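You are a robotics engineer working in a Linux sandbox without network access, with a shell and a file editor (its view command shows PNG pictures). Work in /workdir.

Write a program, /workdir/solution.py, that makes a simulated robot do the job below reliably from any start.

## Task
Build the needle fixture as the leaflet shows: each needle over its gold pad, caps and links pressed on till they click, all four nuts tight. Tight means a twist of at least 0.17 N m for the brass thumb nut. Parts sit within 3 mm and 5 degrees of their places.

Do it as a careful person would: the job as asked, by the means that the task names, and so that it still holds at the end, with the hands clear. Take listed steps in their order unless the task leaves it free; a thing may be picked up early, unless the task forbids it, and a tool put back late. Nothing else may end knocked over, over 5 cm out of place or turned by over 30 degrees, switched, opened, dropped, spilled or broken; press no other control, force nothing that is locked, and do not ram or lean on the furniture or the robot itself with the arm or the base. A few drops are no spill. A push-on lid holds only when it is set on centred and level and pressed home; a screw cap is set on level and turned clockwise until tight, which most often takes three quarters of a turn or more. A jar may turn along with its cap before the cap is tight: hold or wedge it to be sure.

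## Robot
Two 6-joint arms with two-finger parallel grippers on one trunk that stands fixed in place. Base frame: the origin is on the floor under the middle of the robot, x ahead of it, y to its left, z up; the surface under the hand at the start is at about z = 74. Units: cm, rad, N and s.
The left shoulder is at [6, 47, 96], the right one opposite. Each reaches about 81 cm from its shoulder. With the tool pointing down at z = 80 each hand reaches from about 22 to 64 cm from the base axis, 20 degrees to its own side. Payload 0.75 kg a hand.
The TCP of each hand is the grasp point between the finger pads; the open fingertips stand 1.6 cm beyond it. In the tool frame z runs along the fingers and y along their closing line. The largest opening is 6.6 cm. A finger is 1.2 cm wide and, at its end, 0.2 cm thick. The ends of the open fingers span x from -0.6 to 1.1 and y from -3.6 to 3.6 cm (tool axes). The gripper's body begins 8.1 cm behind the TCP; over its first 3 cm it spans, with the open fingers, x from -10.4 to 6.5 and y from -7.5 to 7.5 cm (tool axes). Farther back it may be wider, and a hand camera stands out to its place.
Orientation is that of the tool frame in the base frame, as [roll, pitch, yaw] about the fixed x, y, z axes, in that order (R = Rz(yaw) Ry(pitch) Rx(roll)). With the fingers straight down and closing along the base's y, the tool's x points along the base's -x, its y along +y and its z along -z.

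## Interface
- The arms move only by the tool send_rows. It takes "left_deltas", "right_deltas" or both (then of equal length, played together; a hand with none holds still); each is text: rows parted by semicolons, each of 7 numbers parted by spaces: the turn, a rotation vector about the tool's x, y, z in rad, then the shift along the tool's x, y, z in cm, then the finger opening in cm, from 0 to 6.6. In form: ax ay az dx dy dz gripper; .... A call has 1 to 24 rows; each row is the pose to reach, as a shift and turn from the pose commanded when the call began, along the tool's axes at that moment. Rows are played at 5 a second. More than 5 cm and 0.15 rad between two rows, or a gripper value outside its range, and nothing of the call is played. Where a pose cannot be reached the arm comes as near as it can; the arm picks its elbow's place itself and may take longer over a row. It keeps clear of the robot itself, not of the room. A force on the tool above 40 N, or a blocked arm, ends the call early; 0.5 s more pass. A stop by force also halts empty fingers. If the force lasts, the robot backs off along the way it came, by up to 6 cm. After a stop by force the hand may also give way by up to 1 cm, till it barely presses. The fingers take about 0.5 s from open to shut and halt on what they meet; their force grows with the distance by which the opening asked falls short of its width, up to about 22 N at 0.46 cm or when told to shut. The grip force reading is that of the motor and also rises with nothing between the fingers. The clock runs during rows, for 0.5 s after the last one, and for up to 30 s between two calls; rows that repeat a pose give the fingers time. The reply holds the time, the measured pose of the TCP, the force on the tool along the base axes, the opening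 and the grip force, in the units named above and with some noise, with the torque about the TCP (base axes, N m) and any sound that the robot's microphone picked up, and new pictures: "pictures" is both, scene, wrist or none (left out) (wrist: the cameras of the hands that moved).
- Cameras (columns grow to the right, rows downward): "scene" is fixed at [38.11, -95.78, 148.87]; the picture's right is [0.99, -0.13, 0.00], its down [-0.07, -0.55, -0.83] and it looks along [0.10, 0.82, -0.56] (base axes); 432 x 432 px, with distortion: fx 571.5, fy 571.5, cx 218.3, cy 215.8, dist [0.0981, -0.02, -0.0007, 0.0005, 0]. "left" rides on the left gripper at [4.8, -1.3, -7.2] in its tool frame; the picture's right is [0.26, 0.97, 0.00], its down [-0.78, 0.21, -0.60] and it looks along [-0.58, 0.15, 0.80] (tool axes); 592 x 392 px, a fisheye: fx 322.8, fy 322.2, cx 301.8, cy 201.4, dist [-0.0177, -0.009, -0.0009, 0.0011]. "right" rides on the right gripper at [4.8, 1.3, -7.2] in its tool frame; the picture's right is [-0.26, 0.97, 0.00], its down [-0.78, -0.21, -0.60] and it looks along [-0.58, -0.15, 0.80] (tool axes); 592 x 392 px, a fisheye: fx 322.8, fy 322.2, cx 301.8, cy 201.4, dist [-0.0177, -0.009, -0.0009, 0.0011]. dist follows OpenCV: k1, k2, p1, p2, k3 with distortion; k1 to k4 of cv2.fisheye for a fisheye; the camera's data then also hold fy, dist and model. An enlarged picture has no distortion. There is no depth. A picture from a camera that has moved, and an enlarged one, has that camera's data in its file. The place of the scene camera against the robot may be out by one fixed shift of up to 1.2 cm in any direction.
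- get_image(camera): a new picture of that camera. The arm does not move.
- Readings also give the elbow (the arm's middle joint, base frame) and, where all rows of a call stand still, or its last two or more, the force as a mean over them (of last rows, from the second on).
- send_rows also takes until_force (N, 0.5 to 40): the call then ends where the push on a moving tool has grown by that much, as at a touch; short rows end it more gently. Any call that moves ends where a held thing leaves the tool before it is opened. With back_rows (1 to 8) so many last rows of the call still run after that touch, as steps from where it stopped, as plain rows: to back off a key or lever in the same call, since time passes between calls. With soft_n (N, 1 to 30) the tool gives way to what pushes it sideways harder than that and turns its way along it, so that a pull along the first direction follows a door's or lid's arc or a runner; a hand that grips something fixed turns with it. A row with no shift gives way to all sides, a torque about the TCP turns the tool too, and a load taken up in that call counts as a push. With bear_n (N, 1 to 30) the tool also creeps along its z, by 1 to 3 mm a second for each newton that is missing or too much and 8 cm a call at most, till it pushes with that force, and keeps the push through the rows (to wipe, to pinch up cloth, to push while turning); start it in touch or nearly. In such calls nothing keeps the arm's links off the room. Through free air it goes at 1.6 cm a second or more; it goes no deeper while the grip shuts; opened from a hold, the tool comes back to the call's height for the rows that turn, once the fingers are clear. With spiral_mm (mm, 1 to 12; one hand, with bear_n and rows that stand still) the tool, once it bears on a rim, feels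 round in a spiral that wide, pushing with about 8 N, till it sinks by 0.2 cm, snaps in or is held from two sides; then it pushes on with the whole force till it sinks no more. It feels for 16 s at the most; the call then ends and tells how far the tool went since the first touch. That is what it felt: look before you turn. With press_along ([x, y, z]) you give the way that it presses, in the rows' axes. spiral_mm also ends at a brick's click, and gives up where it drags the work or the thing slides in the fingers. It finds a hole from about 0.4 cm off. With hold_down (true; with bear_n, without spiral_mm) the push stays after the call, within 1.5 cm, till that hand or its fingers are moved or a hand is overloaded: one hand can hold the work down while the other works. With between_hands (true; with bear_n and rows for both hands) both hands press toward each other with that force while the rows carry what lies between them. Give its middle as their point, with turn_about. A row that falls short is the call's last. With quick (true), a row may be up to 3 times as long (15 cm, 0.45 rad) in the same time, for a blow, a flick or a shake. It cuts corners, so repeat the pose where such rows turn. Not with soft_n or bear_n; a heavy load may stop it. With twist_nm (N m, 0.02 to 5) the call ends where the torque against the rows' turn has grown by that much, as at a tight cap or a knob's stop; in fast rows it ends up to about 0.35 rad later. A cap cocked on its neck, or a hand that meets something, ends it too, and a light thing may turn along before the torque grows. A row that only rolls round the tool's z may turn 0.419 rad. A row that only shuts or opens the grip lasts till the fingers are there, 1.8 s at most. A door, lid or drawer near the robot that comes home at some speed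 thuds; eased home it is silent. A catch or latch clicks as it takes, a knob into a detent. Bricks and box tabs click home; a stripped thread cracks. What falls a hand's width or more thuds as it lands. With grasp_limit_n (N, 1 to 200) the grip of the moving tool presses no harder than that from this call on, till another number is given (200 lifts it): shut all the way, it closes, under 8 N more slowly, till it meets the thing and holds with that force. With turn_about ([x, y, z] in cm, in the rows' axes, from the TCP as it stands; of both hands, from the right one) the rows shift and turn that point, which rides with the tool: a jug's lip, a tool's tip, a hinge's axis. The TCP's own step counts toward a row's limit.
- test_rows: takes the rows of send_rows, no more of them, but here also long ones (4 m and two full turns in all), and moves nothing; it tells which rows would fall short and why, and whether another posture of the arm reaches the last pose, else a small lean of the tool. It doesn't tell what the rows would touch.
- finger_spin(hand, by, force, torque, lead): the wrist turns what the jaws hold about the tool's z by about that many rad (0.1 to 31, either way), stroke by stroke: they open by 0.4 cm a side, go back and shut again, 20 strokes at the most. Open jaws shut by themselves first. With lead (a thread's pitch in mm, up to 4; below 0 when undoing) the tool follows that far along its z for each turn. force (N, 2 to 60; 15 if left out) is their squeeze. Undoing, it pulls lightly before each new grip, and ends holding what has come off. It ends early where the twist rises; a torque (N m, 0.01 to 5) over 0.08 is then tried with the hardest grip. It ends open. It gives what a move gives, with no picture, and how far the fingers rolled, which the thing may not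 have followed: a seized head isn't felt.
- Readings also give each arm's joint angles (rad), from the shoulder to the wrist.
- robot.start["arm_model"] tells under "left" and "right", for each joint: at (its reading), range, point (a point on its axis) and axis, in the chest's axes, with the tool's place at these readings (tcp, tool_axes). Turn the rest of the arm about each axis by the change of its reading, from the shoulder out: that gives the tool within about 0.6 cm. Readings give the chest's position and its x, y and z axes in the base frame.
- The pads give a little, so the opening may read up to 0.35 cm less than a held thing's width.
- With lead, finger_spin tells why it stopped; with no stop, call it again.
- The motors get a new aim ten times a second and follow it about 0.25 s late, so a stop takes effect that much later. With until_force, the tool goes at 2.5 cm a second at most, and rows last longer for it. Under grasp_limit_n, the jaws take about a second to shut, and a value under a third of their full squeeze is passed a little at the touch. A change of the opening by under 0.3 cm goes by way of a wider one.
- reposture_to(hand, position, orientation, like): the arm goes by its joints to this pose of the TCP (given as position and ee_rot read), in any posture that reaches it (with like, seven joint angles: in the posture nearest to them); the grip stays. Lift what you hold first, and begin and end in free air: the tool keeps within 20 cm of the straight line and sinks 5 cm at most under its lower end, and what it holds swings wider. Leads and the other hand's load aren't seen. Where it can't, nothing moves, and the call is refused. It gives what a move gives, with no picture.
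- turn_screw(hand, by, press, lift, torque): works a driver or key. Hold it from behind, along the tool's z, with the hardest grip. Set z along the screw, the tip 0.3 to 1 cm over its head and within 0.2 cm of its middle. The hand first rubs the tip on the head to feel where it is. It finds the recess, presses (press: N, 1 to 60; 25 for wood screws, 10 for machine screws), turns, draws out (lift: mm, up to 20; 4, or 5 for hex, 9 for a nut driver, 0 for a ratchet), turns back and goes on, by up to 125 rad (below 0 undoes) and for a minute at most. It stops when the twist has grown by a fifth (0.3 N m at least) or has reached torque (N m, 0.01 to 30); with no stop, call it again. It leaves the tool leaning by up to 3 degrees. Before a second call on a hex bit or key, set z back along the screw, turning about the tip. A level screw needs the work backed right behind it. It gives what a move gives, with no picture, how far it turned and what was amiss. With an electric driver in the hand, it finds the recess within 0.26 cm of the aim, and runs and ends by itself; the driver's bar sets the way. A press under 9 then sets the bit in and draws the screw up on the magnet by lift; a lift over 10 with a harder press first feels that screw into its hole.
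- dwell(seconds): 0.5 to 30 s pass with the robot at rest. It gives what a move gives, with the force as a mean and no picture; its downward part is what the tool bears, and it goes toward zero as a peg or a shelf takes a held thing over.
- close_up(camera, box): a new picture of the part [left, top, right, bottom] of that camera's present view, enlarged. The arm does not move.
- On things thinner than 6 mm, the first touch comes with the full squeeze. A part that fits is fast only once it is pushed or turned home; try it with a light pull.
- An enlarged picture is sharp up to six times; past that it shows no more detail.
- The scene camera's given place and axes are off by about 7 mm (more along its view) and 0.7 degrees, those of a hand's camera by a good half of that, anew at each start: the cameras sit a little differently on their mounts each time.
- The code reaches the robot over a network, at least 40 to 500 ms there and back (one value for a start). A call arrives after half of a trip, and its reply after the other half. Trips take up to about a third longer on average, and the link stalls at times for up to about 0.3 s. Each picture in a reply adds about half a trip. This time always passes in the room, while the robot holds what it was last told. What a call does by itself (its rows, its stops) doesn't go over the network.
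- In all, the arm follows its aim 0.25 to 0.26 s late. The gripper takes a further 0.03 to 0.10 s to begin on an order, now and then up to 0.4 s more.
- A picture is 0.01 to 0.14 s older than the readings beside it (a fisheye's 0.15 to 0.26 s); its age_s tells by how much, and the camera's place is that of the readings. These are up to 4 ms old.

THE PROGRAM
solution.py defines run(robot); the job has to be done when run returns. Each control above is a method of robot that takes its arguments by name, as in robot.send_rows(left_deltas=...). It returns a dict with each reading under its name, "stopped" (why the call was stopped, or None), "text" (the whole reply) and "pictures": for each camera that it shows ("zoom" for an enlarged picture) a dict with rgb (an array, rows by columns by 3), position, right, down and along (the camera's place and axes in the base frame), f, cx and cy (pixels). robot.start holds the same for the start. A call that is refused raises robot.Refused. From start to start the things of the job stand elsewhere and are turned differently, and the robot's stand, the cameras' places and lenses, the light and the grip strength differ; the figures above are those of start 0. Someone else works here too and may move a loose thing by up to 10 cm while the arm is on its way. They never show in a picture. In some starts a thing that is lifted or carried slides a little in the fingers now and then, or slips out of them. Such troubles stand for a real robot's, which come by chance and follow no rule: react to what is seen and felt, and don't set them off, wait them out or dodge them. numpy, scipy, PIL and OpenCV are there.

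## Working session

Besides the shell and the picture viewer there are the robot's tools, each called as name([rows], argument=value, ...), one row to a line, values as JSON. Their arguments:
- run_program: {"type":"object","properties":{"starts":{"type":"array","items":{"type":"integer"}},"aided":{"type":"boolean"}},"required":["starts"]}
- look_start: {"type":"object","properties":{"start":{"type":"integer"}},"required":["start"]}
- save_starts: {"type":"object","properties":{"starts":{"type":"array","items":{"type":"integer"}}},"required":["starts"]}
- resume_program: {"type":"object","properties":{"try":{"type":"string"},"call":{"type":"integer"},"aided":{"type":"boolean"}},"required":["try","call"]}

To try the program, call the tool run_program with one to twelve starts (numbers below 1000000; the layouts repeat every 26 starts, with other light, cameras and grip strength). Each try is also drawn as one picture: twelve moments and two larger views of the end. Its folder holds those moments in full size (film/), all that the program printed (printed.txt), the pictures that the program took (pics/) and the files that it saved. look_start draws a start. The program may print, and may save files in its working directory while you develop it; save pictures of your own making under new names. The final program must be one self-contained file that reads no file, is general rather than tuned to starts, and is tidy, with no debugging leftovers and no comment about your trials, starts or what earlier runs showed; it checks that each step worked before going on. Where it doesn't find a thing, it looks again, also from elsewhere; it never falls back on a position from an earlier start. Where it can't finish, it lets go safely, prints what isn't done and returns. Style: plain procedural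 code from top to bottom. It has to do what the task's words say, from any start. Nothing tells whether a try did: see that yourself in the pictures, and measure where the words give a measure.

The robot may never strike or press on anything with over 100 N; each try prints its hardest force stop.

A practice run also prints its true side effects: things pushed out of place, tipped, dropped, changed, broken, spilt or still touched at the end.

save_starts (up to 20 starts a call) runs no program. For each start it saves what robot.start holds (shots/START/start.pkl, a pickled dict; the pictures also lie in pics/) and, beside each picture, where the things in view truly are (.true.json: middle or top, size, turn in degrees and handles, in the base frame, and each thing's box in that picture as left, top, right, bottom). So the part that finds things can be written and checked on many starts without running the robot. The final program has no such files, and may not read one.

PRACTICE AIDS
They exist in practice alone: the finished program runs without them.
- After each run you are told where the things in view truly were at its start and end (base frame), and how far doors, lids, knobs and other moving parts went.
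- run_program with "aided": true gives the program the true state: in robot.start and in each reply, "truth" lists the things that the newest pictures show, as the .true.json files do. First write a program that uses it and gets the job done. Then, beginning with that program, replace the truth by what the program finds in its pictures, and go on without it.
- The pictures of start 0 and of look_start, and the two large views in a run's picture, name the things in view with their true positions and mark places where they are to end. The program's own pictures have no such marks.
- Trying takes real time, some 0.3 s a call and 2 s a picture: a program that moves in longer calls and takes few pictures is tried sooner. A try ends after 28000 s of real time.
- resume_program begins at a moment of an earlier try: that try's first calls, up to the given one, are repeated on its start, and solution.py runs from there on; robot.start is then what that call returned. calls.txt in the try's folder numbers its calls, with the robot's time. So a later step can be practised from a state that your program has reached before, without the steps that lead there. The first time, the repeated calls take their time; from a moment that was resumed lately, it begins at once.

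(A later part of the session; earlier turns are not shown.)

```bash
cd /workdir; cat src/00_head.py src/03_parts.py src/04_steps.py src/10_geom.py src/20_arm.py; cut -c1-200 src/05_dots.py | head -8
```

```text
"""Builds the needle fixture.  Lengths are in cm and angles in rad."""
from functools import cache
from itertools import product

import cv2
import numpy as np
from numpy.linalg import inv
from scipy import fft
from scipy.spatial import cKDTree
from scipy.spatial.transform import Rotation

# The arms.
JOINTS = [0, 1, 3, 4, 5, 6]
OPEN = 6.6
TIP_IN_TOOL = (0.3, 0.0, 1.6)
LAG_LOW = np.array([-2.5, -0.66, -13.0, -3.0, -4.0, -2.5]) / 1000
LAG_HIGH = np.array([2.5, -0.1, -3.0, 3.0, 3.0, 2.5]) / 1000
STIFFNESS = 28500
ERROR_SPREAD = np.array([0.015, 0.01, 0.02, 0.05, 0.05, 0.05, 0.7, 0.7, 0.7, 0.006, 0.006, 0.006,
                         0.7, 0.7, 0.4, 0.006, 0.006, 0.003, 0.004, 0.006, 0.006])
ARM_NOISE = np.repeat([0.02, 0.001], 3)
# One finger, from the middle of its tip's inner edge: its outline, and solids that hold it.
FINGER_OUTLINE = [[0.495, 0.018, 0.018], [-0.495, 0.0, -0.018], [0.486, 0.175, 0.049],
                  [1.123, 1.51, -3.1], [-1.601, 0.307, -3.1]]
FINGER_HULLS = [
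    [[0.5, 0, 0], [-0.5, 0, 0], [0.5, 0.18, 0.05], [-0.5, 0.18, 0.05], [1.35, 0.4, -4.2], [1.35, 2.0, -4.2],
     [-2.0, 0.4, -4.2], [-2.0, 2.0, -4.2]],
    [[1.5, 0.4, -4.2], [1.5, 3.0, -4.2], [-2.0, 0.4, -4.2], [-2.0, 3.0, -4.2], [2.0, 0.4, -7.5], [2.0, 3.0, -7.5],
     [-3.0, 0.6, -7.5], [-3.0, 3.0, -7.5]],
]
# Points on the gripper's body, its motor and its camera.
HAND_BODY = [point for xs, half, count, zs in (((-3, 0, 2.5), 7.5, 7, (-9.7,)), ((-3, 2.5), 7.5, 5, (-12.7,)),
                                               ((-7.5, -5.2), 2.0, 3, (-9.7,)), ((-10.4,), 2.0, 3, (-11,)),
                                               ((3.5,), 2.8, 3, (-7.3,)), ((6.5,), 2.8, 3, (-8.5, -11)))
             for point in product(xs, np.linspace(-half, half, count), zs)]

# The pictures: the least slope of an edge, and the merits from which a part is faint, likely, found and sure.
EDGE_SLOPE = 0.6
FAINT = 0.45
LIKELY = 0.52
FOUND = 0.57
SURE = 0.66

# The bench and the base.
TABLE = 74.0
PLATE_TOP = TABLE + 1.1
PLATE_HALF = np.array([7.5, 10.0])
CARRY = TABLE + 10
OWN_STAND = 24.0
# Distance, angle ahead of the fingers, lean, turn and roll of the views that measure an arm.
CALIBRATION_VIEWS = [(34, 0.55, 0.1, 0.0, 0.0), (28, 0.5, 0.15, -0.6, 0.2), (25, 0.3, 0.5, -0.3, -0.2),
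                     (30, 0.15, 0.6, 0.2, 0.1), (26, 0.5, 0.1, 0.5, -0.2), (38, 0.75, -0.1, 0.2, 0.0),
                     (25, 0.6, 0.0, -0.1, 0.0), (30, 0.4, 0.3, 0.4, 0.0), (30, 0.4, 0.3, -0.4, 0.0),
                     (34, 0.3, 0.5, 0.0, 0.0)]
# Places round the base over which the table is searched.
SURVEY = [(8, 0), (-6, 14), (8, 14), (8, 27), (-6, 27), (-20, 27), (-20, 14),
          (-20, 0), (-20, -14), (-20, -27), (-6, -27), (8, -27), (8, -14), (-6, -14)]
# The map of the table: its corner, its size in cells, and the heights at which it tells what is solid.
MAP_LOW = np.array([18.0, -62.0])
MAP_SIZE = (280, 496)
CELL = 0.25
LEVELS = np.arange(1.0, 15.0)

# The parts.  A solid is (x, y, bottom, top, radius) or (x, y, bottom, top, half along x, half along y);
# a mark is an outline on one: (x, y, z, radius) or (x, y, z, half along x, half along y).
# "period" is the turn about z after which a part looks the same; "rests" are (roll, pitch, height) as it may lie.
QUARTER = np.pi / 2
SHAPES = {
    "nest": {"colour": "blue", "count": 1, "period": np.pi, "rests": [(0, 0, 0)],
             "solids": [(0, 0, 0, 1.24, 4.75, 2.83), (5.6, 0, 0, 1.24, 0.935), (-5.6, 0, 0, 1.24, 0.935)],
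             "marks": [(0, 0, 1.24, 4.35, 2.5), (5.6, 0, 1.24, 0.33), (-5.6, 0, 1.24, 0.33)]},
    "board": {"colour": "red", "count": 1, "period": 2 * np.pi, "rests": [(0, 0, 0)],
              "solids": [(0, 0, 0, 0.16, 4.3, 2.39), (0, -0.9, 0.16, 1.64, 1.09, 0.735)],
              "marks": [(x, 1.6, 0.17, 0.295) for x in (-3, -1, 1, 3)]},
    "cap": {"colour": "white", "count": 2, "period": 0, "rests": [(0, 0, 0), (0, 2.04, 0), (0, np.pi, 0)],
            "solids": [(0, 0, 0, 0.25, 1.6), (0, 0, 0.25, 1.68, 0.785)], "marks": []},
    "pillar": {"colour": "steel", "count": 4, "period": 0, "rests": [(0, 0, 0), (0, QUARTER, 0)],
               "solids": [(0, 0, 0.07, 2.33, 0.79), (0, 0, 0, 2.4, 0.72)], "marks": [(0, 0, 2.4, 0.37), (0, 0, 0, 0.37)]},
    "nut": {"colour": "brass", "count": 4, "period": 0, "rests": [(0, 0, 0), (0, QUARTER, 0), (0, np.pi, 0)],
            "solids": [(0, 0, 0.82, 1.85, 1.19), (0, 0, 0, 0.82, 0.82)],
            "marks": [(0, 0, 1.93, 1.07), (0, 0, 1.93, 0.335), (0, 0, 0, 0.335)]},
}
for COLOUR in ("red", "black"):
    SHAPES[COLOUR + " link"] = {
        "colour": COLOUR, "count": 1, "period": np.pi, "rests": [(0, 0, 0), (QUARTER, 0, 0), (np.pi, 0, 0)], "marks": [],
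        "solids": [(0, 0, 1.15, 3.05, 1.45, 0.53), (0.95, 0, 0, 1.13, 0.15), (-0.95, 0, 0, 1.13, 0.15)]}
for COLOUR, LENGTH in (("red", 8.1), ("yellow", 7.02), ("green", 7.02), ("black", 8.1)):
    SHAPES[COLOUR + " arm"] = {
        "colour": COLOUR, "count": 1, "period": 2 * np.pi,
        "rests": [(0, -0.16, 0), (0, 0, 0.9), (QUARTER, 0.07, 0), (0, -0.55, 0)],
        "solids": [(0, 0, 0, 0.89, 0.895), ((LENGTH + 0.85) / 2, 0, 0.02, 0.86, (LENGTH - 0.85) / 2, 0.285),
                   (LENGTH - 0.28, 0, -1.19, 0.02, 0.09)],
        "marks": [(0, 0, 0.89, 0.34), (0, 0, 0, 0.34)]}
# Ranges of log(red / green), log(blue / green) and log(brightness) for each colour.
COLOURS = {
    "red": [(0.4, 3), (-0.15, 0.6), (3, 6)], "yellow": [(-0.05, 0.35), (-2, -0.3), (3.5, 6)],
    "brass": [(-0.05, 0.4), (-2, -0.25), (3.5, 6)], "green": [(-2, -0.35), (-0.8, -0.08), (3, 6)],
    "blue": [(-0.7, -0.2), (0.1, 0.7), (4.4, 6)], "black": [(-0.25, 0.1), (-0.1, 0.3), (0, 4.7)],
    "white": [(-0.15, 0.08), (-0.08, 0.15), (5.0, 6)], "steel": [(-0.25, 0.1), (-0.1, 0.3), (4.0, 6)],
}
RANDOM = np.random.default_rng(0)

# The base, in its own axes, from the top of its plate.
STUDS = [(5.2, y) for y in (7.2, 2.4, -2.4, -7.2)]
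PINS = [(-3, y) for y in (5.6, -5.6)]
SOCKETS = [(-6.2, y) for y in (8.75, 6.85, -6.85, -8.75)]
ARM_YAWS = [np.arctan2(pad - y, -1.4 - x) for (x, y), pad in zip(STUDS, (3, 1, -1, -3))]
BASE = {"solids": [(0, 0, -1.1, 0, *PLATE_HALF)] + [(*at, 0, 4.0, 0.3) for at in STUDS] + [(*at, 0, 2.2, 0.3) for at in PINS]
        + [(*at, 0, 1.15, 0.55) for at in SOCKETS]
        + [(x + 3 * np.cos(yaw), y + 3 * np.sin(yaw), 0, 3.25, 0.75) for (x, y), yaw in zip(STUDS, ARM_YAWS)]}
# The leaflet's steps: a part, its x, y, z and yaw on the base, and how far over that it first touches.
STEPS = ([("nest", (-3, 0, 0, QUARTER), 2.2), ("board", (-3, 0, 1.0, -QUARTER), 0.25)]
         + [("cap", (*at, 1.24, 0), 1.0) for at in PINS]
         + [("red link", (-6.2, 7.8, 0, QUARTER), 1.15), ("black link", (-6.2, -7.8, 0, QUARTER), 1.15)]
         + [("pillar", (*at, 0, 0), 4.0) for at in STUDS]
         + [(colour + " arm", (*at, 2.4, yaw), 1.6)
            for colour, at, yaw in zip(("red", "yellow", "green", "black"), STUDS, ARM_YAWS)]
         + [("nut", (*at, 3.3, 0), 0.7) for at in STUDS])
SNAPS = ("cap", "red link", "black link")
NUT_TWIST = 0.21

# Ways to hold a part: where the pads touch, where the fingertips then are (across and past that), the widths along
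# y and z there, the hand's headings, its largest lean, its rolls, and a cost; from 5 on the part can't be fitted so.
# For reach or room, the hand may come at some with a skew (tilt, turn and shift) that the shutting fingers take out.
ROUND = np.arange(36) * np.pi / 18
ALONG = np.array([0, np.pi])
SIDES = np.arange(4) * QUARTER
SQUARE = [(0, 0, 0)]
TURNED = SQUARE + [(0, way * turn, 0) for way in (-1, 1) for turn in (0.25, 0.5, 0.75)]
SKEWED = TURNED + [(turn, 0, 0) for _, turn, _ in TURNED[1:]]
ASIDE = SQUARE + [(way * tilt, 0, way * shift) for way in (-1, 1) for tilt, shift in ((0.28, 0), (0, 1.25), (0, 1.7))]
GRIPS = {
    "nest": [((x, 0, 0.75), (0, 0.45), (5.66, 0), ALONG, 0.8, [0], SQUARE, abs(x) / 4) for x in (0, -2.4, 2.4)],
    "board": [((0, -0.9, 1.1), (0, 0.5), (1.47, 0), ALONG, 0.9, [0], TURNED, 0),
              ((0, -0.9, 1.1), (0, 0.5), (2.18, 0), ALONG + QUARTER, 0.9, [0], SQUARE, 0.5)],
    "cap": [((0, 0, 1.15), (0, 0.45), (1.57, 0), ROUND, 0.9, [0], ASIDE, 0),
            ((0, 0, 0.12), (0, 0.3), (3.2, 0), ROUND, 3.2, [0], SQUARE, 7)],
    "pillar": [((0, 0, 1.7), (0, 0.6), (1.58, 0), ROUND, 2.5, [0], ASIDE, 0),
               ((0, 0, 1.8), (0, 0.2), (1.58, 0), ROUND, 0.9, [0], SQUARE, 14)],
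    "nut": [((0, 0, 1.3), (0.33, 1.0), (2.38, 0), ROUND, 0, [0], SQUARE, 0),
            ((0, 0, 1.35), (0, 0.6), (2.38, 0), ROUND, 3.2, [0], ASIDE, 5),
            ((0, 0, 1.35), (0, 0.25), (2.38, 0), ROUND, 0.9, [0], SQUARE, 14)],
    "link": [((0, 0, 2.4), (0, 0.5), (1.08, 0), ALONG, 0.9, [0], TURNED, 0),
             ((0, 0, 2.2), (0, 0.4), (2.98, 0), ALONG + QUARTER, 3.2, [0], SQUARE, 1)],
    "arm": [((0, 0, 0.55), (0, 0.3), (1.79, 0), np.pi + np.array([0, -0.4, 0.4]), 0.9, [0], SQUARE, 0),
            ((0, 0, 0.55), (0, 0.3), (1.79, 0), [0, -0.4, 0.4], 0.9, [0], SQUARE, 5),
            ((0, 0, 0.44), (0, 0.2), (1.79, 0.89), ALONG, 0.9, SIDES[1:], SQUARE, 5),
            ((2.0, 0, 0.44), (0, 0.25), (0.57, 0.84), ALONG, 0.9, SIDES, SKEWED, 7),
            ((4.5, 0, 0.44), (0, 0.25), (0.57, 0.84), ALONG, 0.9, SIDES, SKEWED, 7)],
    "socket": [((0, 0, 0.7), (0, 0.4), (1.1, 0), ROUND, 0.9, [0], SQUARE, 0)],
}
# How a held part may have moved: its slide along the fingers, the spread of x, y, z, pitch and swivel, and a doubt.
SLIDES = [(0.0, (0.12, 0.02, 0.0, 0.0, 0.05), 0.0), (0.1, (0.15, 0.02, 0.15, 0.0, 0.05), 0.03),
          (0.5, (0.2, 0.02, 0.2, 0.0, 0.05), 0.03), (0.1, (0.25, 0.02, 0.25, 0.12, 0.15), 0.11)]


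# ---------------------------------------------------------------- geometry

def rot(vector):
    return cv2.Rodrigues(np.asarray(vector, float))[0]


def rot_z(angle):
    return rot([0, 0, angle])


def rot_vector(R):
    return Rotation.from_matrix(R).as_rotvec()


def frame(p=(0, 0, 0), R=None):
    T = np.eye(4)
    T[:3, 3] = p
    if R is not None:
        T[:3, :3] = R
    return T


def flat_frame(x, y, z, yaw=0.0):
    return frame((x, y, z), rot_z(yaw))


def step_frame(x):
    """The frame that shifts by x[:3] and turns by x[3:6]."""
    return frame(x[:3], rot(x[3:6]))


def frame_step(T):
    return np.r_[T[:3, 3], rot_vector(T[:3, :3])]


def shifted(T, shift):
    return frame(T[:3, 3] + shift, T[:3, :3])


def raised(T, height):
    return shifted(T, np.array([0, 0, height]))


def apply(T, points):
    return np.asarray(points, float) @ T[:3, :3].T + T[:3, 3]


def yaw_of(T):
    return np.arctan2(T[1, 0], T[0, 0])


def lean_of(T):
    return np.arccos(np.clip(T[2, 2], -1, 1))


def wrap(angle):
    return (angle + np.pi) % (2 * np.pi) - np.pi


def squared_up(R):
    u, _, v = np.linalg.svd(np.asarray(R, float))
    return u @ v


def blend(A, B, t):
    turn = rot_vector(A[:3, :3].T @ B[:3, :3])
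    return frame(A[:3, 3] + t * (B[:3, 3] - A[:3, 3]), A[:3, :3] @ rot(t * turn))


def hand_frame(tip, yaw=0.0, lean=0.0):
    """Fingertips at tip, pointing down and leaning forward along the heading yaw."""
    return frame(tip, rot_z(yaw) @ rot([0, -lean, 0]) @ np.diag([-1.0, 1.0, -1.0]))


def solve(residual, x, scale, rounds=4, step=1e-5):
    """Least squares on residual(x) = (misses, priors), trusting misses over scale less; gives x and its information."""
    x = np.array(x, float)
    for _ in range(rounds):
        misses, priors = residual(x)
        r = np.r_[misses, priors]
        weight = np.r_[1 / np.sqrt(1 + (misses / scale) ** 2), np.ones(len(priors))]
        J = np.array([(np.concatenate(residual(x + step * e)) - r) * weight / step for e in np.eye(len(x))]).T
        x = x - np.linalg.lstsq(J, r * weight, rcond=None)[0]
    return x, J.T @ J


# ---------------------------------------------------------------- arm model

def new_arm(robot, side):
    start = robot.start
    model = start["arm_model"][side]
    chest = np.array(start["chest position"], float)
    axes = np.array(model["axis"], float)[JOINTS]
    tool = frame(np.array(model["tcp"]) + chest, squared_up(np.transpose(model["tool_axes"])))
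    picture = start["pictures"][side]
    arm = {
        "side": side, "sign": 1 if side == "left" else -1,
        "zero": np.array(model["at"])[JOINTS], "range": np.array(model["range"])[JOINTS],
        "points": np.array(model["point"])[JOINTS] + chest,
        "axes": axes / np.linalg.norm(axes, axis=1, keepdims=True),
        "tool": tool, "aim": tool, "q": np.array(model["at"])[JOINTS], "grip": OPEN,
        "lens": {key: picture[key] for key in ("f", "fy", "cx", "cy", "dist", "model")},
        "size": picture["rgb"].shape[1::-1],
        "mounts": [inv(tool) @ picture_frame(picture)],
        "errors": np.zeros(len(ERROR_SPREAD)), "sights": [],
        "width": OPEN, "held": None, "adrift": True, "clicked": False,
    }
    arm["mount"] = arm["mounts"][0]
    arm["tip"] = inv(arm["mount"]) @ frame(TIP_IN_TOOL)
    return arm


def picture_frame(picture):
    axes = np.transpose([picture["right"], picture["down"], picture["along"]])
    return frame(picture["position"], squared_up(axes))


def forward(arm, q):
    """The tool's frame as the motors read it, and its Jacobian."""
    R, t = np.eye(3), np.zeros(3)
    axes, points = np.empty((6, 3)), np.empty((6, 3))
    for j, turn in enumerate(q - arm["zero"]):
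        axis, point = arm["axes"][j], arm["points"][j]
        axes[j], points[j] = R @ axis, R @ point + t
        Q = rot(axis * turn)
        t, R = t + R @ (point - Q @ point), R @ Q
    T = frame(t, R) @ arm["tool"]
    return T, np.r_[np.cross(axes, T[:3, 3] - points).T, axes.T]


def true_camera(arm, q, errors=None):
    """The camera's true frame: joint offsets, sag, the camera's mount and the arm's foot."""
    e = arm["errors"] if errors is None else errors
    T, J = forward(arm, q + e[:6])
    sag = J @ (np.r_[0, e[17:21], 0] * J[2] / 30)
    T = frame(T[:3, 3] + sag[:3], rot(sag[3:]) @ T[:3, :3])
    lean = rot([e[15], e[16], 0])
    shoulder = arm["points"][1]
    return frame(shoulder - lean @ shoulder + e[12:15], lean) @ T @ step_frame(e[6:12]) @ arm["mount"]


def true_tip(arm, q=None):
    """The frame midway between the fingertips, with the tool's axes."""
    return true_camera(arm, arm["q"] if q is None else q) @ arm["tip"]


def rough_joints(arm, tips):
    """Joint readings, elbow up, for any number of fingertip frames, from the lengths of the links."""
    e = arm["errors"]
    tools = tips @ inv(step_frame(e[6:12]) @ arm["mount"] @ arm["tip"])
    shoulder, elbow, wrist = arm["points"][[1, 2, 4]]
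    upper, fore, hand = np.linalg.norm([elbow - shoulder, wrist - elbow, arm["tool"][:3, 3] - wrist], axis=1)
    x, y, z = np.moveaxis(tools[..., :3, 3] - tools[..., :3, 2] * hand - shoulder - e[12:15], -1, 0)
    span = np.sqrt(x * x + y * y + z * z)
    bend = np.arccos(np.clip((span ** 2 - upper ** 2 - fore ** 2) / (2 * upper * fore), -1, 1))
    tilt = np.arccos(z / span) - np.arctan2(fore * np.sin(bend), upper + fore * np.cos(bend))
    offset = np.arccos((elbow - shoulder)[2] / upper) - arm["zero"][1]
    heading = np.arctan2(y, x)
    side = np.stack([-np.sin(heading), np.cos(heading), 0 * x], axis=-1)
    sine = np.sin(tilt + bend)
    along = np.stack([sine * np.cos(heading), sine * np.sin(heading), np.cos(tilt + bend)], axis=-1)
    along, side, up = [(v[..., None] * tools[..., :3, :3]).sum(axis=-2) for v in (along, side, np.cross(along, side))]
    return np.stack([heading * arm["axes"][0, 2], tilt - offset, bend + offset,
                     arm["sign"] * np.arctan2(-side[..., 2], -up[..., 2]), np.arccos(np.clip(along[..., 2], -1, 1)),
                     arm["sign"] * np.arctan2(-along[..., 1], -along[..., 0])], axis=-1) - e[:6]


def read_joints(arm, T, q):
    """Joint angles near q at which the motors read the tool frame T."""
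    for _ in range(3):
        T0, J = forward(arm, q)
        q = q + np.linalg.solve(J, np.r_[T[:3, 3] - T0[:3, 3], rot_vector(T[:3, :3] @ T0[:3, :3].T)])
    return q


def joints_for(arm, tip, near=None):
    """Joint readings that truly put the fingertips at the frame tip, or None."""
    q = rough_joints(arm, tip) if near is None else near
    for _ in range(12 if margin_of(arm, q) > -0.3 else 0):
        T = true_tip(arm, q)
        tool, J = forward(arm, q)
        turn = rot_vector(tip[:3, :3] @ T[:3, :3].T)
        shift = tip[:3, 3] - T[:3, 3] - np.cross(turn, T[:3, 3] - tool[:3, 3])
        change = np.linalg.lstsq(J, np.r_[shift, turn], rcond=None)[0]
        q = q + change * min(1.0, 0.3 / (np.abs(change).max() + 1e-9))
        if np.abs(change).max() < 1e-4:
            return q
    return None


def margin_of(arm, q):
    """How far the joints are from their stops and from a straight elbow or wrist, in rad."""
    if q is None:
        return -1.0
    low = np.maximum(arm["range"][:, 0] + 0.08, [-9, -9, 0.55, -1.9, 0.3, -9])
    high = np.minimum(arm["range"][:, 1] - [0, 0.01, 0, 0, 0.05, 0.08], [9, 9, 9, 1.9, 9, 9])
    return np.minimum(q - low, high - q).min(axis=-1)


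# ---------------------------------------------------------------- moving

def take_reply(arm, reply):
    side = arm["side"]
    tool = frame(reply[side + "_position"], Rotation.from_euler("xyz", reply[side + "_ee_rot"]).as_matrix())
    q = np.array(reply[side + "_joint angles"])[JOINTS]
    T, J = forward(arm, q)
    miss = np.r_[tool[:3, 3] - T[:3, 3], rot_vector(tool[:3, :3] @ T[:3, :3].T), np.zeros(6)]
    weight = np.repeat([100, 1500, 1000, 1000], 3)
    arm["q"] = q + np.linalg.lstsq(np.r_[J, np.eye(6)] * weight[:, None], miss * weight, rcond=None)[0]
    arm["width"] = reply[side + "_grip_width"]
    arm["clicked"] |= "snap" in reply["text"] or "click" in reply["text"]
    arm["reply"] = reply  #D
    if reply["stopped"]:
        arm.update(aim=forward(arm, lead(arm, arm["q"], 0))[0], adrift=True)


def lead(arm, q, way):
    """The command that makes the joints pass q against friction; way runs from -1 to 1 for each."""
    lag = (LAG_LOW + LAG_HIGH) / 2 + way * (LAG_HIGH - LAG_LOW) / 2
    lag[1] *= abs(forward(arm, q)[1][2, 1])
    return q + lag


def send(robot, arm, steps, grips, **options):
    """Sends rows of a shift and a turn each; gives the reason if the call stopped early."""
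    rows = [np.r_[step[3:].round(3), step[:3].round(2), round(float(grip), 2)] for step, grip in zip(steps, grips)]
    text = ";".join(" ".join("%.3f" % value for value in row) for row in rows)
    reply = robot.send_rows(**{arm["side"] + "_deltas": text}, pictures="none", **options)
    arm["aim"] = arm["aim"] @ frame(rows[-1][3:6], rot(rows[-1][:3]))
    arm["grip"] = rows[-1][6]
    take_reply(arm, reply)
    return reply["stopped"]


def play(robot, arm, commands, grip=None):
    """Sends joint commands, with more rows before the first if that is far off."""
    poses = [forward(arm, q)[0] for q in commands]
    gap = frame_step(inv(arm["aim"]) @ poses[0])
    count = int(max(np.linalg.norm(gap[:3]) / 4.5, np.linalg.norm(gap[3:]) / 0.14)) + 1
    poses = [blend(arm["aim"], poses[0], i / count) for i in range(1, count)] + poses
    for first in range(0, len(poses), 24):
        steps = [frame_step(inv(arm["aim"]) @ pose) for pose in poses[first:first + 24]]
        stopped = send(robot, arm, steps, [arm["grip"] if grip is None else grip] * len(steps))
        if stopped:
            raise RuntimeError(stopped)


def take_command(robot, arm, q):
    """Commands a pose outright, so that the rows that follow start from a known one."""
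    T = forward(arm, lead(arm, q, 0))[0]
    angles = Rotation.from_matrix(T[:3, :3]).as_euler("xyz")
    reply = robot.reposture_to(hand=arm["side"], position=T[:3, 3].tolist(), orientation=angles.tolist(),
                               like=np.insert(q, 2, 0).tolist())
    arm.update(aim=T, adrift=False)
    take_reply(arm, reply)


def commands_along(arm, path, stride, swing=0.13):
    """Rows through the joint path, no longer than stride (cm) and swing (rad)."""
    out = []
    for a, b in zip(path, path[1:]):
        frames = [forward(arm, a + (b - a) * t)[0] for t in np.linspace(0, 1, 5)]
        steps = np.array([frame_step(inv(A) @ B) for A, B in zip(frames, frames[1:])])
        shift, turn = np.linalg.norm(steps[:, :3], axis=1).max(), np.linalg.norm(steps[:, 3:], axis=1).max()
        count = int(np.ceil(max(4 * shift / stride, 4 * turn / swing, 1e-6)))
        way = np.clip((b - a) / 0.002, -1, 1)
        out += [lead(arm, a + (b - a) * (i + 1) / count, way) for i in range(count)]
    return out


def follow(robot, arm, path, stride=4.0, grip=None):
    """Moves from where the arm is through the joint path, and eases off at its end."""
    commands = commands_along(arm, [arm["q"]] + list(path), stride)
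    eased = (commands[-1] + lead(arm, path[-1], 0)) / 2
    play(robot, arm, commands + [commands[-1], eased], grip)
# Solder dots printed on the base, in hundredths of a cm from its middle.
DOTS = np.reshape([
    -689, 462, -615, -29, -600, -382, -572, 622, -565, 133, -556, 20, -545, -93, -532, 502, -515,
    -110, -512, 50, -482, -11, -473, -237, -472, -544, -466, 940, -465, -344, -435, 48, -422, -695,
    -416, 62, -406, -455, -390, -572, -378, 778, -357, -866, -342, -4, -336, -800, -333, 382, -329,
    121, -328, -354, -326, -456, -319, -375, -304, -839, -304, -623, -298, 792, -295, -28, -255,
    703, -245, 26, -231, 538, -219, -186, -213, -940, -205, -396, -204, 410, -199, 435, -198, -252,
    -197, -732, -185, 304, -162, -364, -152, -137, -152, -567, -138, 844, -122, -550, -113, 59,
```

```bash
cd /workdir; cat src/55_map.py src/57_stock.py
```

```text
# ---------------------------------------------------------------- a map of the table

def map_points(z, step=1):
    x, y = np.mgrid[0:MAP_SIZE[0]:step, 0:MAP_SIZE[1]:step] * CELL + MAP_LOW[:, None, None]
    return np.dstack([x, y, np.full(x.shape, z)])


def cells_of(points):
    cells = np.clip(np.round((points[..., :2] - MAP_LOW) / CELL).astype(int), 0, np.subtract(MAP_SIZE, 1))
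    return cells[..., 0], cells[..., 1]


def widened(layer, distance):
    size = 2 * int(round(distance / CELL)) + 1
    return cv2.dilate(layer.astype(np.float32), cv2.getStructuringElement(cv2.MORPH_ELLIPSE, (size, size)))


def table_colour(views, plate):
    """The table's colour for one camera, taken from round the base."""
    corners = plate_corners(plate, 3.0, TABLE - PLATE_TOP)
    ring = np.concatenate([line(a, b, 0.5)[:, :3] for a, b in zip(corners, np.roll(corners, 1, axis=0))])
    colours = []
    for view in views:
        pixels = project(view, ring)
        colours.append(sample(view["rgb"], pixels[None])[0][shown(view, pixels)])
    colours = np.log(np.concatenate(colours) + 10.0)
    grey = np.ptp(colours, axis=1) < 0.2
    colours = colours[grey] if grey.sum() > 20 else colours
    return np.median(colours[colours[:, 1] >= np.percentile(colours[:, 1], 40)], axis=0)


def bare_table(view, colour):
    """The pixels that show the table: wide, smooth stretches of its colour."""
    level = np.log(softened(view, 0.7 + view["f"] / 900) + 10) - colour
    slope = np.hypot(cv2.Sobel(level, -1, 1, 0), cv2.Sobel(level, -1, 0, 1)).max(axis=2) / 8 * view["f"] / 34
    bare = (np.ptp(level, axis=2) < 0.1) & (np.abs(level[..., 1] + 0.05) < 0.42) & (slope < 0.35) & (view["clear"] > 0.015)
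    _, labels, stats, _ = cv2.connectedComponentsWithStats(bare.astype(np.uint8), connectivity=4)
    return (bare & (stats[labels, cv2.CC_STAT_AREA] > (0.2 * view["f"]) ** 2)).astype(np.uint8)


def note_heights(bench, view, colour):
    """Strikes from the map whatever the view looks through on its way to the bare table; gives the bare pixels."""
    bare = bare_table(view, colour)
    for level, z in zip(bench["solid"], LEVELS):
        points = map_points(TABLE + z, 2)[level]
        if len(points):
            pixels = np.clip(project(view, points), 0, np.subtract(bare.shape[::-1], 1)).astype(int)
            level[level] = bare[pixels[:, 1], pixels[:, 0]] == 0
    return bare


def note_table(bench, view, colour):
    """The same for a view from above, which also tells where the table is free."""
    pixels = project(view, map_points(TABLE).reshape(-1, 3)).reshape(MAP_SIZE + (2,))
    bench["free"] |= sample(note_heights(bench, view, colour), pixels) > 0


def heights(things):
    """How high some shapes, each at its pose, stand over each cell of the table."""
    layer = np.zeros(MAP_SIZE, np.float32)
    for shape, pose in things:
        points = apply(pose, body_of(shape, 0.18))
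        np.maximum.at(layer, cells_of(points), np.maximum(points[:, 2] - TABLE, 0.05))
    return layer


def shapes_of(parts):
    return [(SHAPES[part["kind"]], part["pose"]) for part in parts]


def on_base(bench, plate):
    """The base and what is fitted to it, were it at plate."""
    return [(BASE, plate)] + [(SHAPES[part["kind"]], plate @ part["goal"]) for part in bench["fitted"]]


def note_clutter(bench):
    """Notes where things that are no part of the job stand, and how high they may be."""
    bench["free"] |= widened(heights(on_base(bench, bench["plate"]) + shapes_of(bench["parts"])) > 0, 1.2) > 0
    _, labels, stats, _ = cv2.connectedComponentsWithStats((~bench["free"]).astype(np.uint8))
    bench["free"] |= stats[labels, cv2.CC_STAT_AREA] < 1.5 / CELL ** 2
    top = cv2.resize(np.cumprod(bench["solid"], axis=0).sum(axis=0).astype(np.float32), MAP_SIZE[::-1])
    bench["front edge"] = np.argmax(bench["free"].sum(axis=1) > 30 / CELL) + int(1.5 / CELL)
    top[:bench["front edge"]] = 0
    bench["clutter"] = top * ~bench["free"]


def obstacles(things, clutter):
    """Height maps of what the hand must not touch, should keep off, had better keep off, and might touch."""
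    layer = heights(things)
    layer[:int((OWN_STAND - MAP_LOW[0]) / CELL)] = 10
    layers = np.dstack([layer, widened(layer, 0.5), widened(layer, 1.2), cv2.GaussianBlur(widened(clutter, 0.5), (0, 0), 2)])
    return np.where(layers > 0, layers, [-0.4, -1, -1, -1]).astype(np.float32)


# ---------------------------------------------------------------- the loose parts

def place_of(part):
    return apply(part["pose"], middle_of(SHAPES[part["kind"]]))


def box_round(centre, radius):
    return np.asarray(centre) + radius * np.r_[np.eye(3), -np.eye(3)]


def look_at(robot, arm, part, extra):
    return look(robot, arm, box_round(place_of(part), radius_of(SHAPES[part["kind"]]) + extra))


def over_plate(plate, points, extra=0.0):
    return (np.abs(apply(inv(plate), points)[..., :2]) < PLATE_HALF + extra).all(axis=-1)


def others_than(bench, part):
    return [other for other in bench["parts"] if other is not part]


def lacking(bench, kind):
    return sum(part["kind"] == kind for part in bench["parts"] + bench["fitted"]) < SHAPES[kind]["count"]


def taken(bench, kind, pose):
    """Whether a known part fills the room of one at pose, or has its ring where an arm's would be."""
    rings = [part["pose"] for part in bench["parts"] if "arm" in kind and part["kind"] not in ("nest", "board")]
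    core = apply(pose, core_of(SHAPES[kind]))
    known = on_base(bench, bench["plate"])[1:] + shapes_of(bench["parts"])
    return (any(np.linalg.norm((ring - pose)[:2, 3]) < 1.2 for ring in rings)
            or any((cKDTree(apply(T, body_of(shape))).query(core)[0] < 0.4).mean() > 0.4 for shape, T in known))


def views_of(views, centre, radius):
    """The views that show most of a ball, the nearest to straight above it first."""
    def fault(view):
        way = view["frame"][:3, 3] - centre
        return 3 * (1 - shown(view, project(view, box_round(centre, radius))).mean()) - way[2] / np.linalg.norm(way)
    return [view for view in sorted(views, key=fault) if fault(view) < 0.2]


def hemmed_in(bench, kind, pose):
    """The doubt about a part with no bare table round it; only the needle arms have a rack to lie on."""
    if "arm" in kind:
        return 0.0
    around = circle(0, 0, 0, radius_of(SHAPES[kind]) + 1.0)[:, :3] + apply(pose, middle_of(SHAPES[kind]))
    return 0.6 * max(0.0, 0.45 - (bench["free"][cells_of(around)] | over_plate(bench["plate"], around)).mean())


def examine(bench, views, kind, guess, rolls):
    """A part fitted to the views near guess, with its merit."""
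    if "arm" in kind:
        pose = make_out_arm(views, kind, guess, rolls)
        return {"kind": kind, "pose": pose, "merit": merit_of(views, kind, pose) - 0.08 * (len(views) == 1)}
    depth = 0.8 if over_plate(bench["plate"], apply(guess, middle_of(SHAPES[kind]))) else 0.05
    groups = [views] if depth > 0.5 else [[view] for view in views]
    poses = [make_out(group, kind, [guess], 0.3, depth, depth / 10) for group in groups]
    merits = [merit_of(group, kind, pose) for group, pose in zip(groups, poses)]
    pose = poses[np.argmax(merits)]
    return {"kind": kind, "pose": pose, "merit": 0.7 * max(merits) + 0.3 * min(merits) - hemmed_in(bench, kind, pose)}


def inspect(robot, bench, part):
    """The part as two close views show it, in whichever way it rests."""
    kind, centre = part["kind"], place_of(part)
    arm, views = call_on(robot, bench, nearest_arm(bench, centre)), []
    for lean, roll in ((0.0, 0.3), (0.35, -0.35), (0.2, 0.0)):
        if len(views) < 2 and view_from(robot, arm, centre, 23, 0.3, lean, 0.0, roll):
            views.append(look_at(robot, arm, part, 2.0))
    if not views:
        return part
    finds = [examine(bench, views, kind, part["pose"], 4)]
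    if finds[0]["merit"] < SURE and "arm" not in kind:
        for rest in SHAPES[kind]["rests"]:
            spots = sorted(spot(views[0], SHAPES[kind], rest, centre, 1.5), key=lambda item: -item[0])
            finds += [examine(bench, views, kind, pose, 4) for _, pose in spots[:1]]
    return max(finds, key=lambda find: find["merit"])


def candidates(bench, views, kind, rest, anywhere):
    """The best places for a part that rests so, each fitted to its view and to one more."""
    shape, finds, tried = SHAPES[kind], [], []
    spots = [(score - hemmed_in(bench, kind, pose), pose, view) for view in views
             for score, pose in spot(view, shape, rest, view["target"], 11)]
    for score, pose, view in sorted(spots, key=lambda item: -item[0]):
        centre = apply(pose, middle_of(shape))
        enough = sum(find["merit"] > SURE + 0.1 for find in finds) >= shape["count"]
        if enough or score < 0.4 or len(tried) >= shape["count"] + (9 if anywhere else 4):
            break
        if (all(np.linalg.norm((centre - other)[:2]) > 0.3 * radius_of(shape) + 0.7 for other in tried)
                and (anywhere or not over_plate(bench["plate"], centre, -1.0)) and not taken(bench, kind, pose)):
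            tried.append(centre)
            second = views_of([other for other in views if other is not view], centre, 0.8 * radius_of(shape))[:1]
            finds.append(examine(bench, [view] + second, kind, pose, 1 if lean_of(pose) < 1 else 2))
    return finds


def take_stock(robot, bench, views, kind, anywhere, least):
    """Adds the parts of a kind that the views show, trying the likeliest rest first and looking closer when in doubt."""
    finds, looks = [], 0
    for rest in SHAPES[kind]["rests"] + [None]:
        if rest and lacking(bench, kind):
            finds = sorted(finds + candidates(bench, views, kind, rest, anywhere), key=lambda find: -find["merit"])
        while finds and finds[0]["merit"] > (LIKELY if rest else 0.38) and lacking(bench, kind) and looks < 6:
            find = finds.pop(0)
            before = find  #D
            if not taken(bench, kind, find["pose"]) and (find["merit"] < SURE or "arm" in kind):
                find, looks = inspect(robot, bench, find), looks + 1
                note("inspect %s %.2f -> %.2f" % (kind, before["merit"], find["merit"]), place_of(find).round(1), "lean %.0f" % np.degrees(lean_of(find["pose"])))  #D
            if find["merit"] > least and not taken(bench, kind, find["pose"]):
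                bench["parts"].append(find)


def survey(robot, bench, targets, kinds, turn=0.0, anywhere=False, least=FOUND):
    """Looks down on each target, maps the table there and looks for what is lacking of these kinds."""
    TAG[0] = "survey"  #D
    views = []
    for target in targets:
        arm = call_on(robot, bench, nearest_arm(bench, target))
        view = look_down(robot, arm, target, turn)
        if view is not None:
            note_table(bench, view, arm["table"])
            note_heights(bench, look(robot, arm), arm["table"])
            views.append(view)
    TAG[0] = "inspect"  #D
    for kind in kinds:
        take_stock(robot, bench, views, kind, anywhere, least)
    note_clutter(bench)


def search(robot, bench, kind):
    """Looks for a lacking part where it was last seen, round that place, and all over the table; at last a faint one will do."""
    everywhere = apply(bench["first plate"], np.c_[SURVEY, np.zeros(len(SURVEY))])
    rounds = [(everywhere, 0.4, FOUND), (everywhere + [4, -5, 0], -0.4, FAINT)]
    if kind in bench["last seen"]:
        last = bench["last seen"][kind]
        rounds = [(last + [[0, -4, 0], [0, 4, 0]], 0.0, FOUND),
                  (last + [[8, 8, 0], [8, -8, 0], [-8, -8, 0], [-8, 8, 0]], 0.5, FOUND)] + rounds
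    known = len(bench["parts"])
    for targets, turn, least in rounds:
        if len(bench["parts"]) == known:
            note("search", kind, len(targets))  #D
            survey(robot, bench, targets, [kind], turn, True, least)
    return len(bench["parts"]) > known


def lose(bench, part):
    """Strikes off a part that isn't where it was thought to be, so that it is looked for next."""
    bench["parts"] = others_than(bench, part)
    bench["last seen"][part["kind"]] = place_of(part)
    bench["lost"].append(part["kind"])


def lying_on(bench, part):
    """A part that lies on this one, or None."""
    mine = heights(shapes_of([part]))
    for other in others_than(bench, part):
        if "arm" in other["kind"] and place_of(other)[2] > place_of(part)[2]:
            if ((heights(shapes_of([other])) > 0) & (mine > 0)).sum() > 3:
                return other
    return None
```

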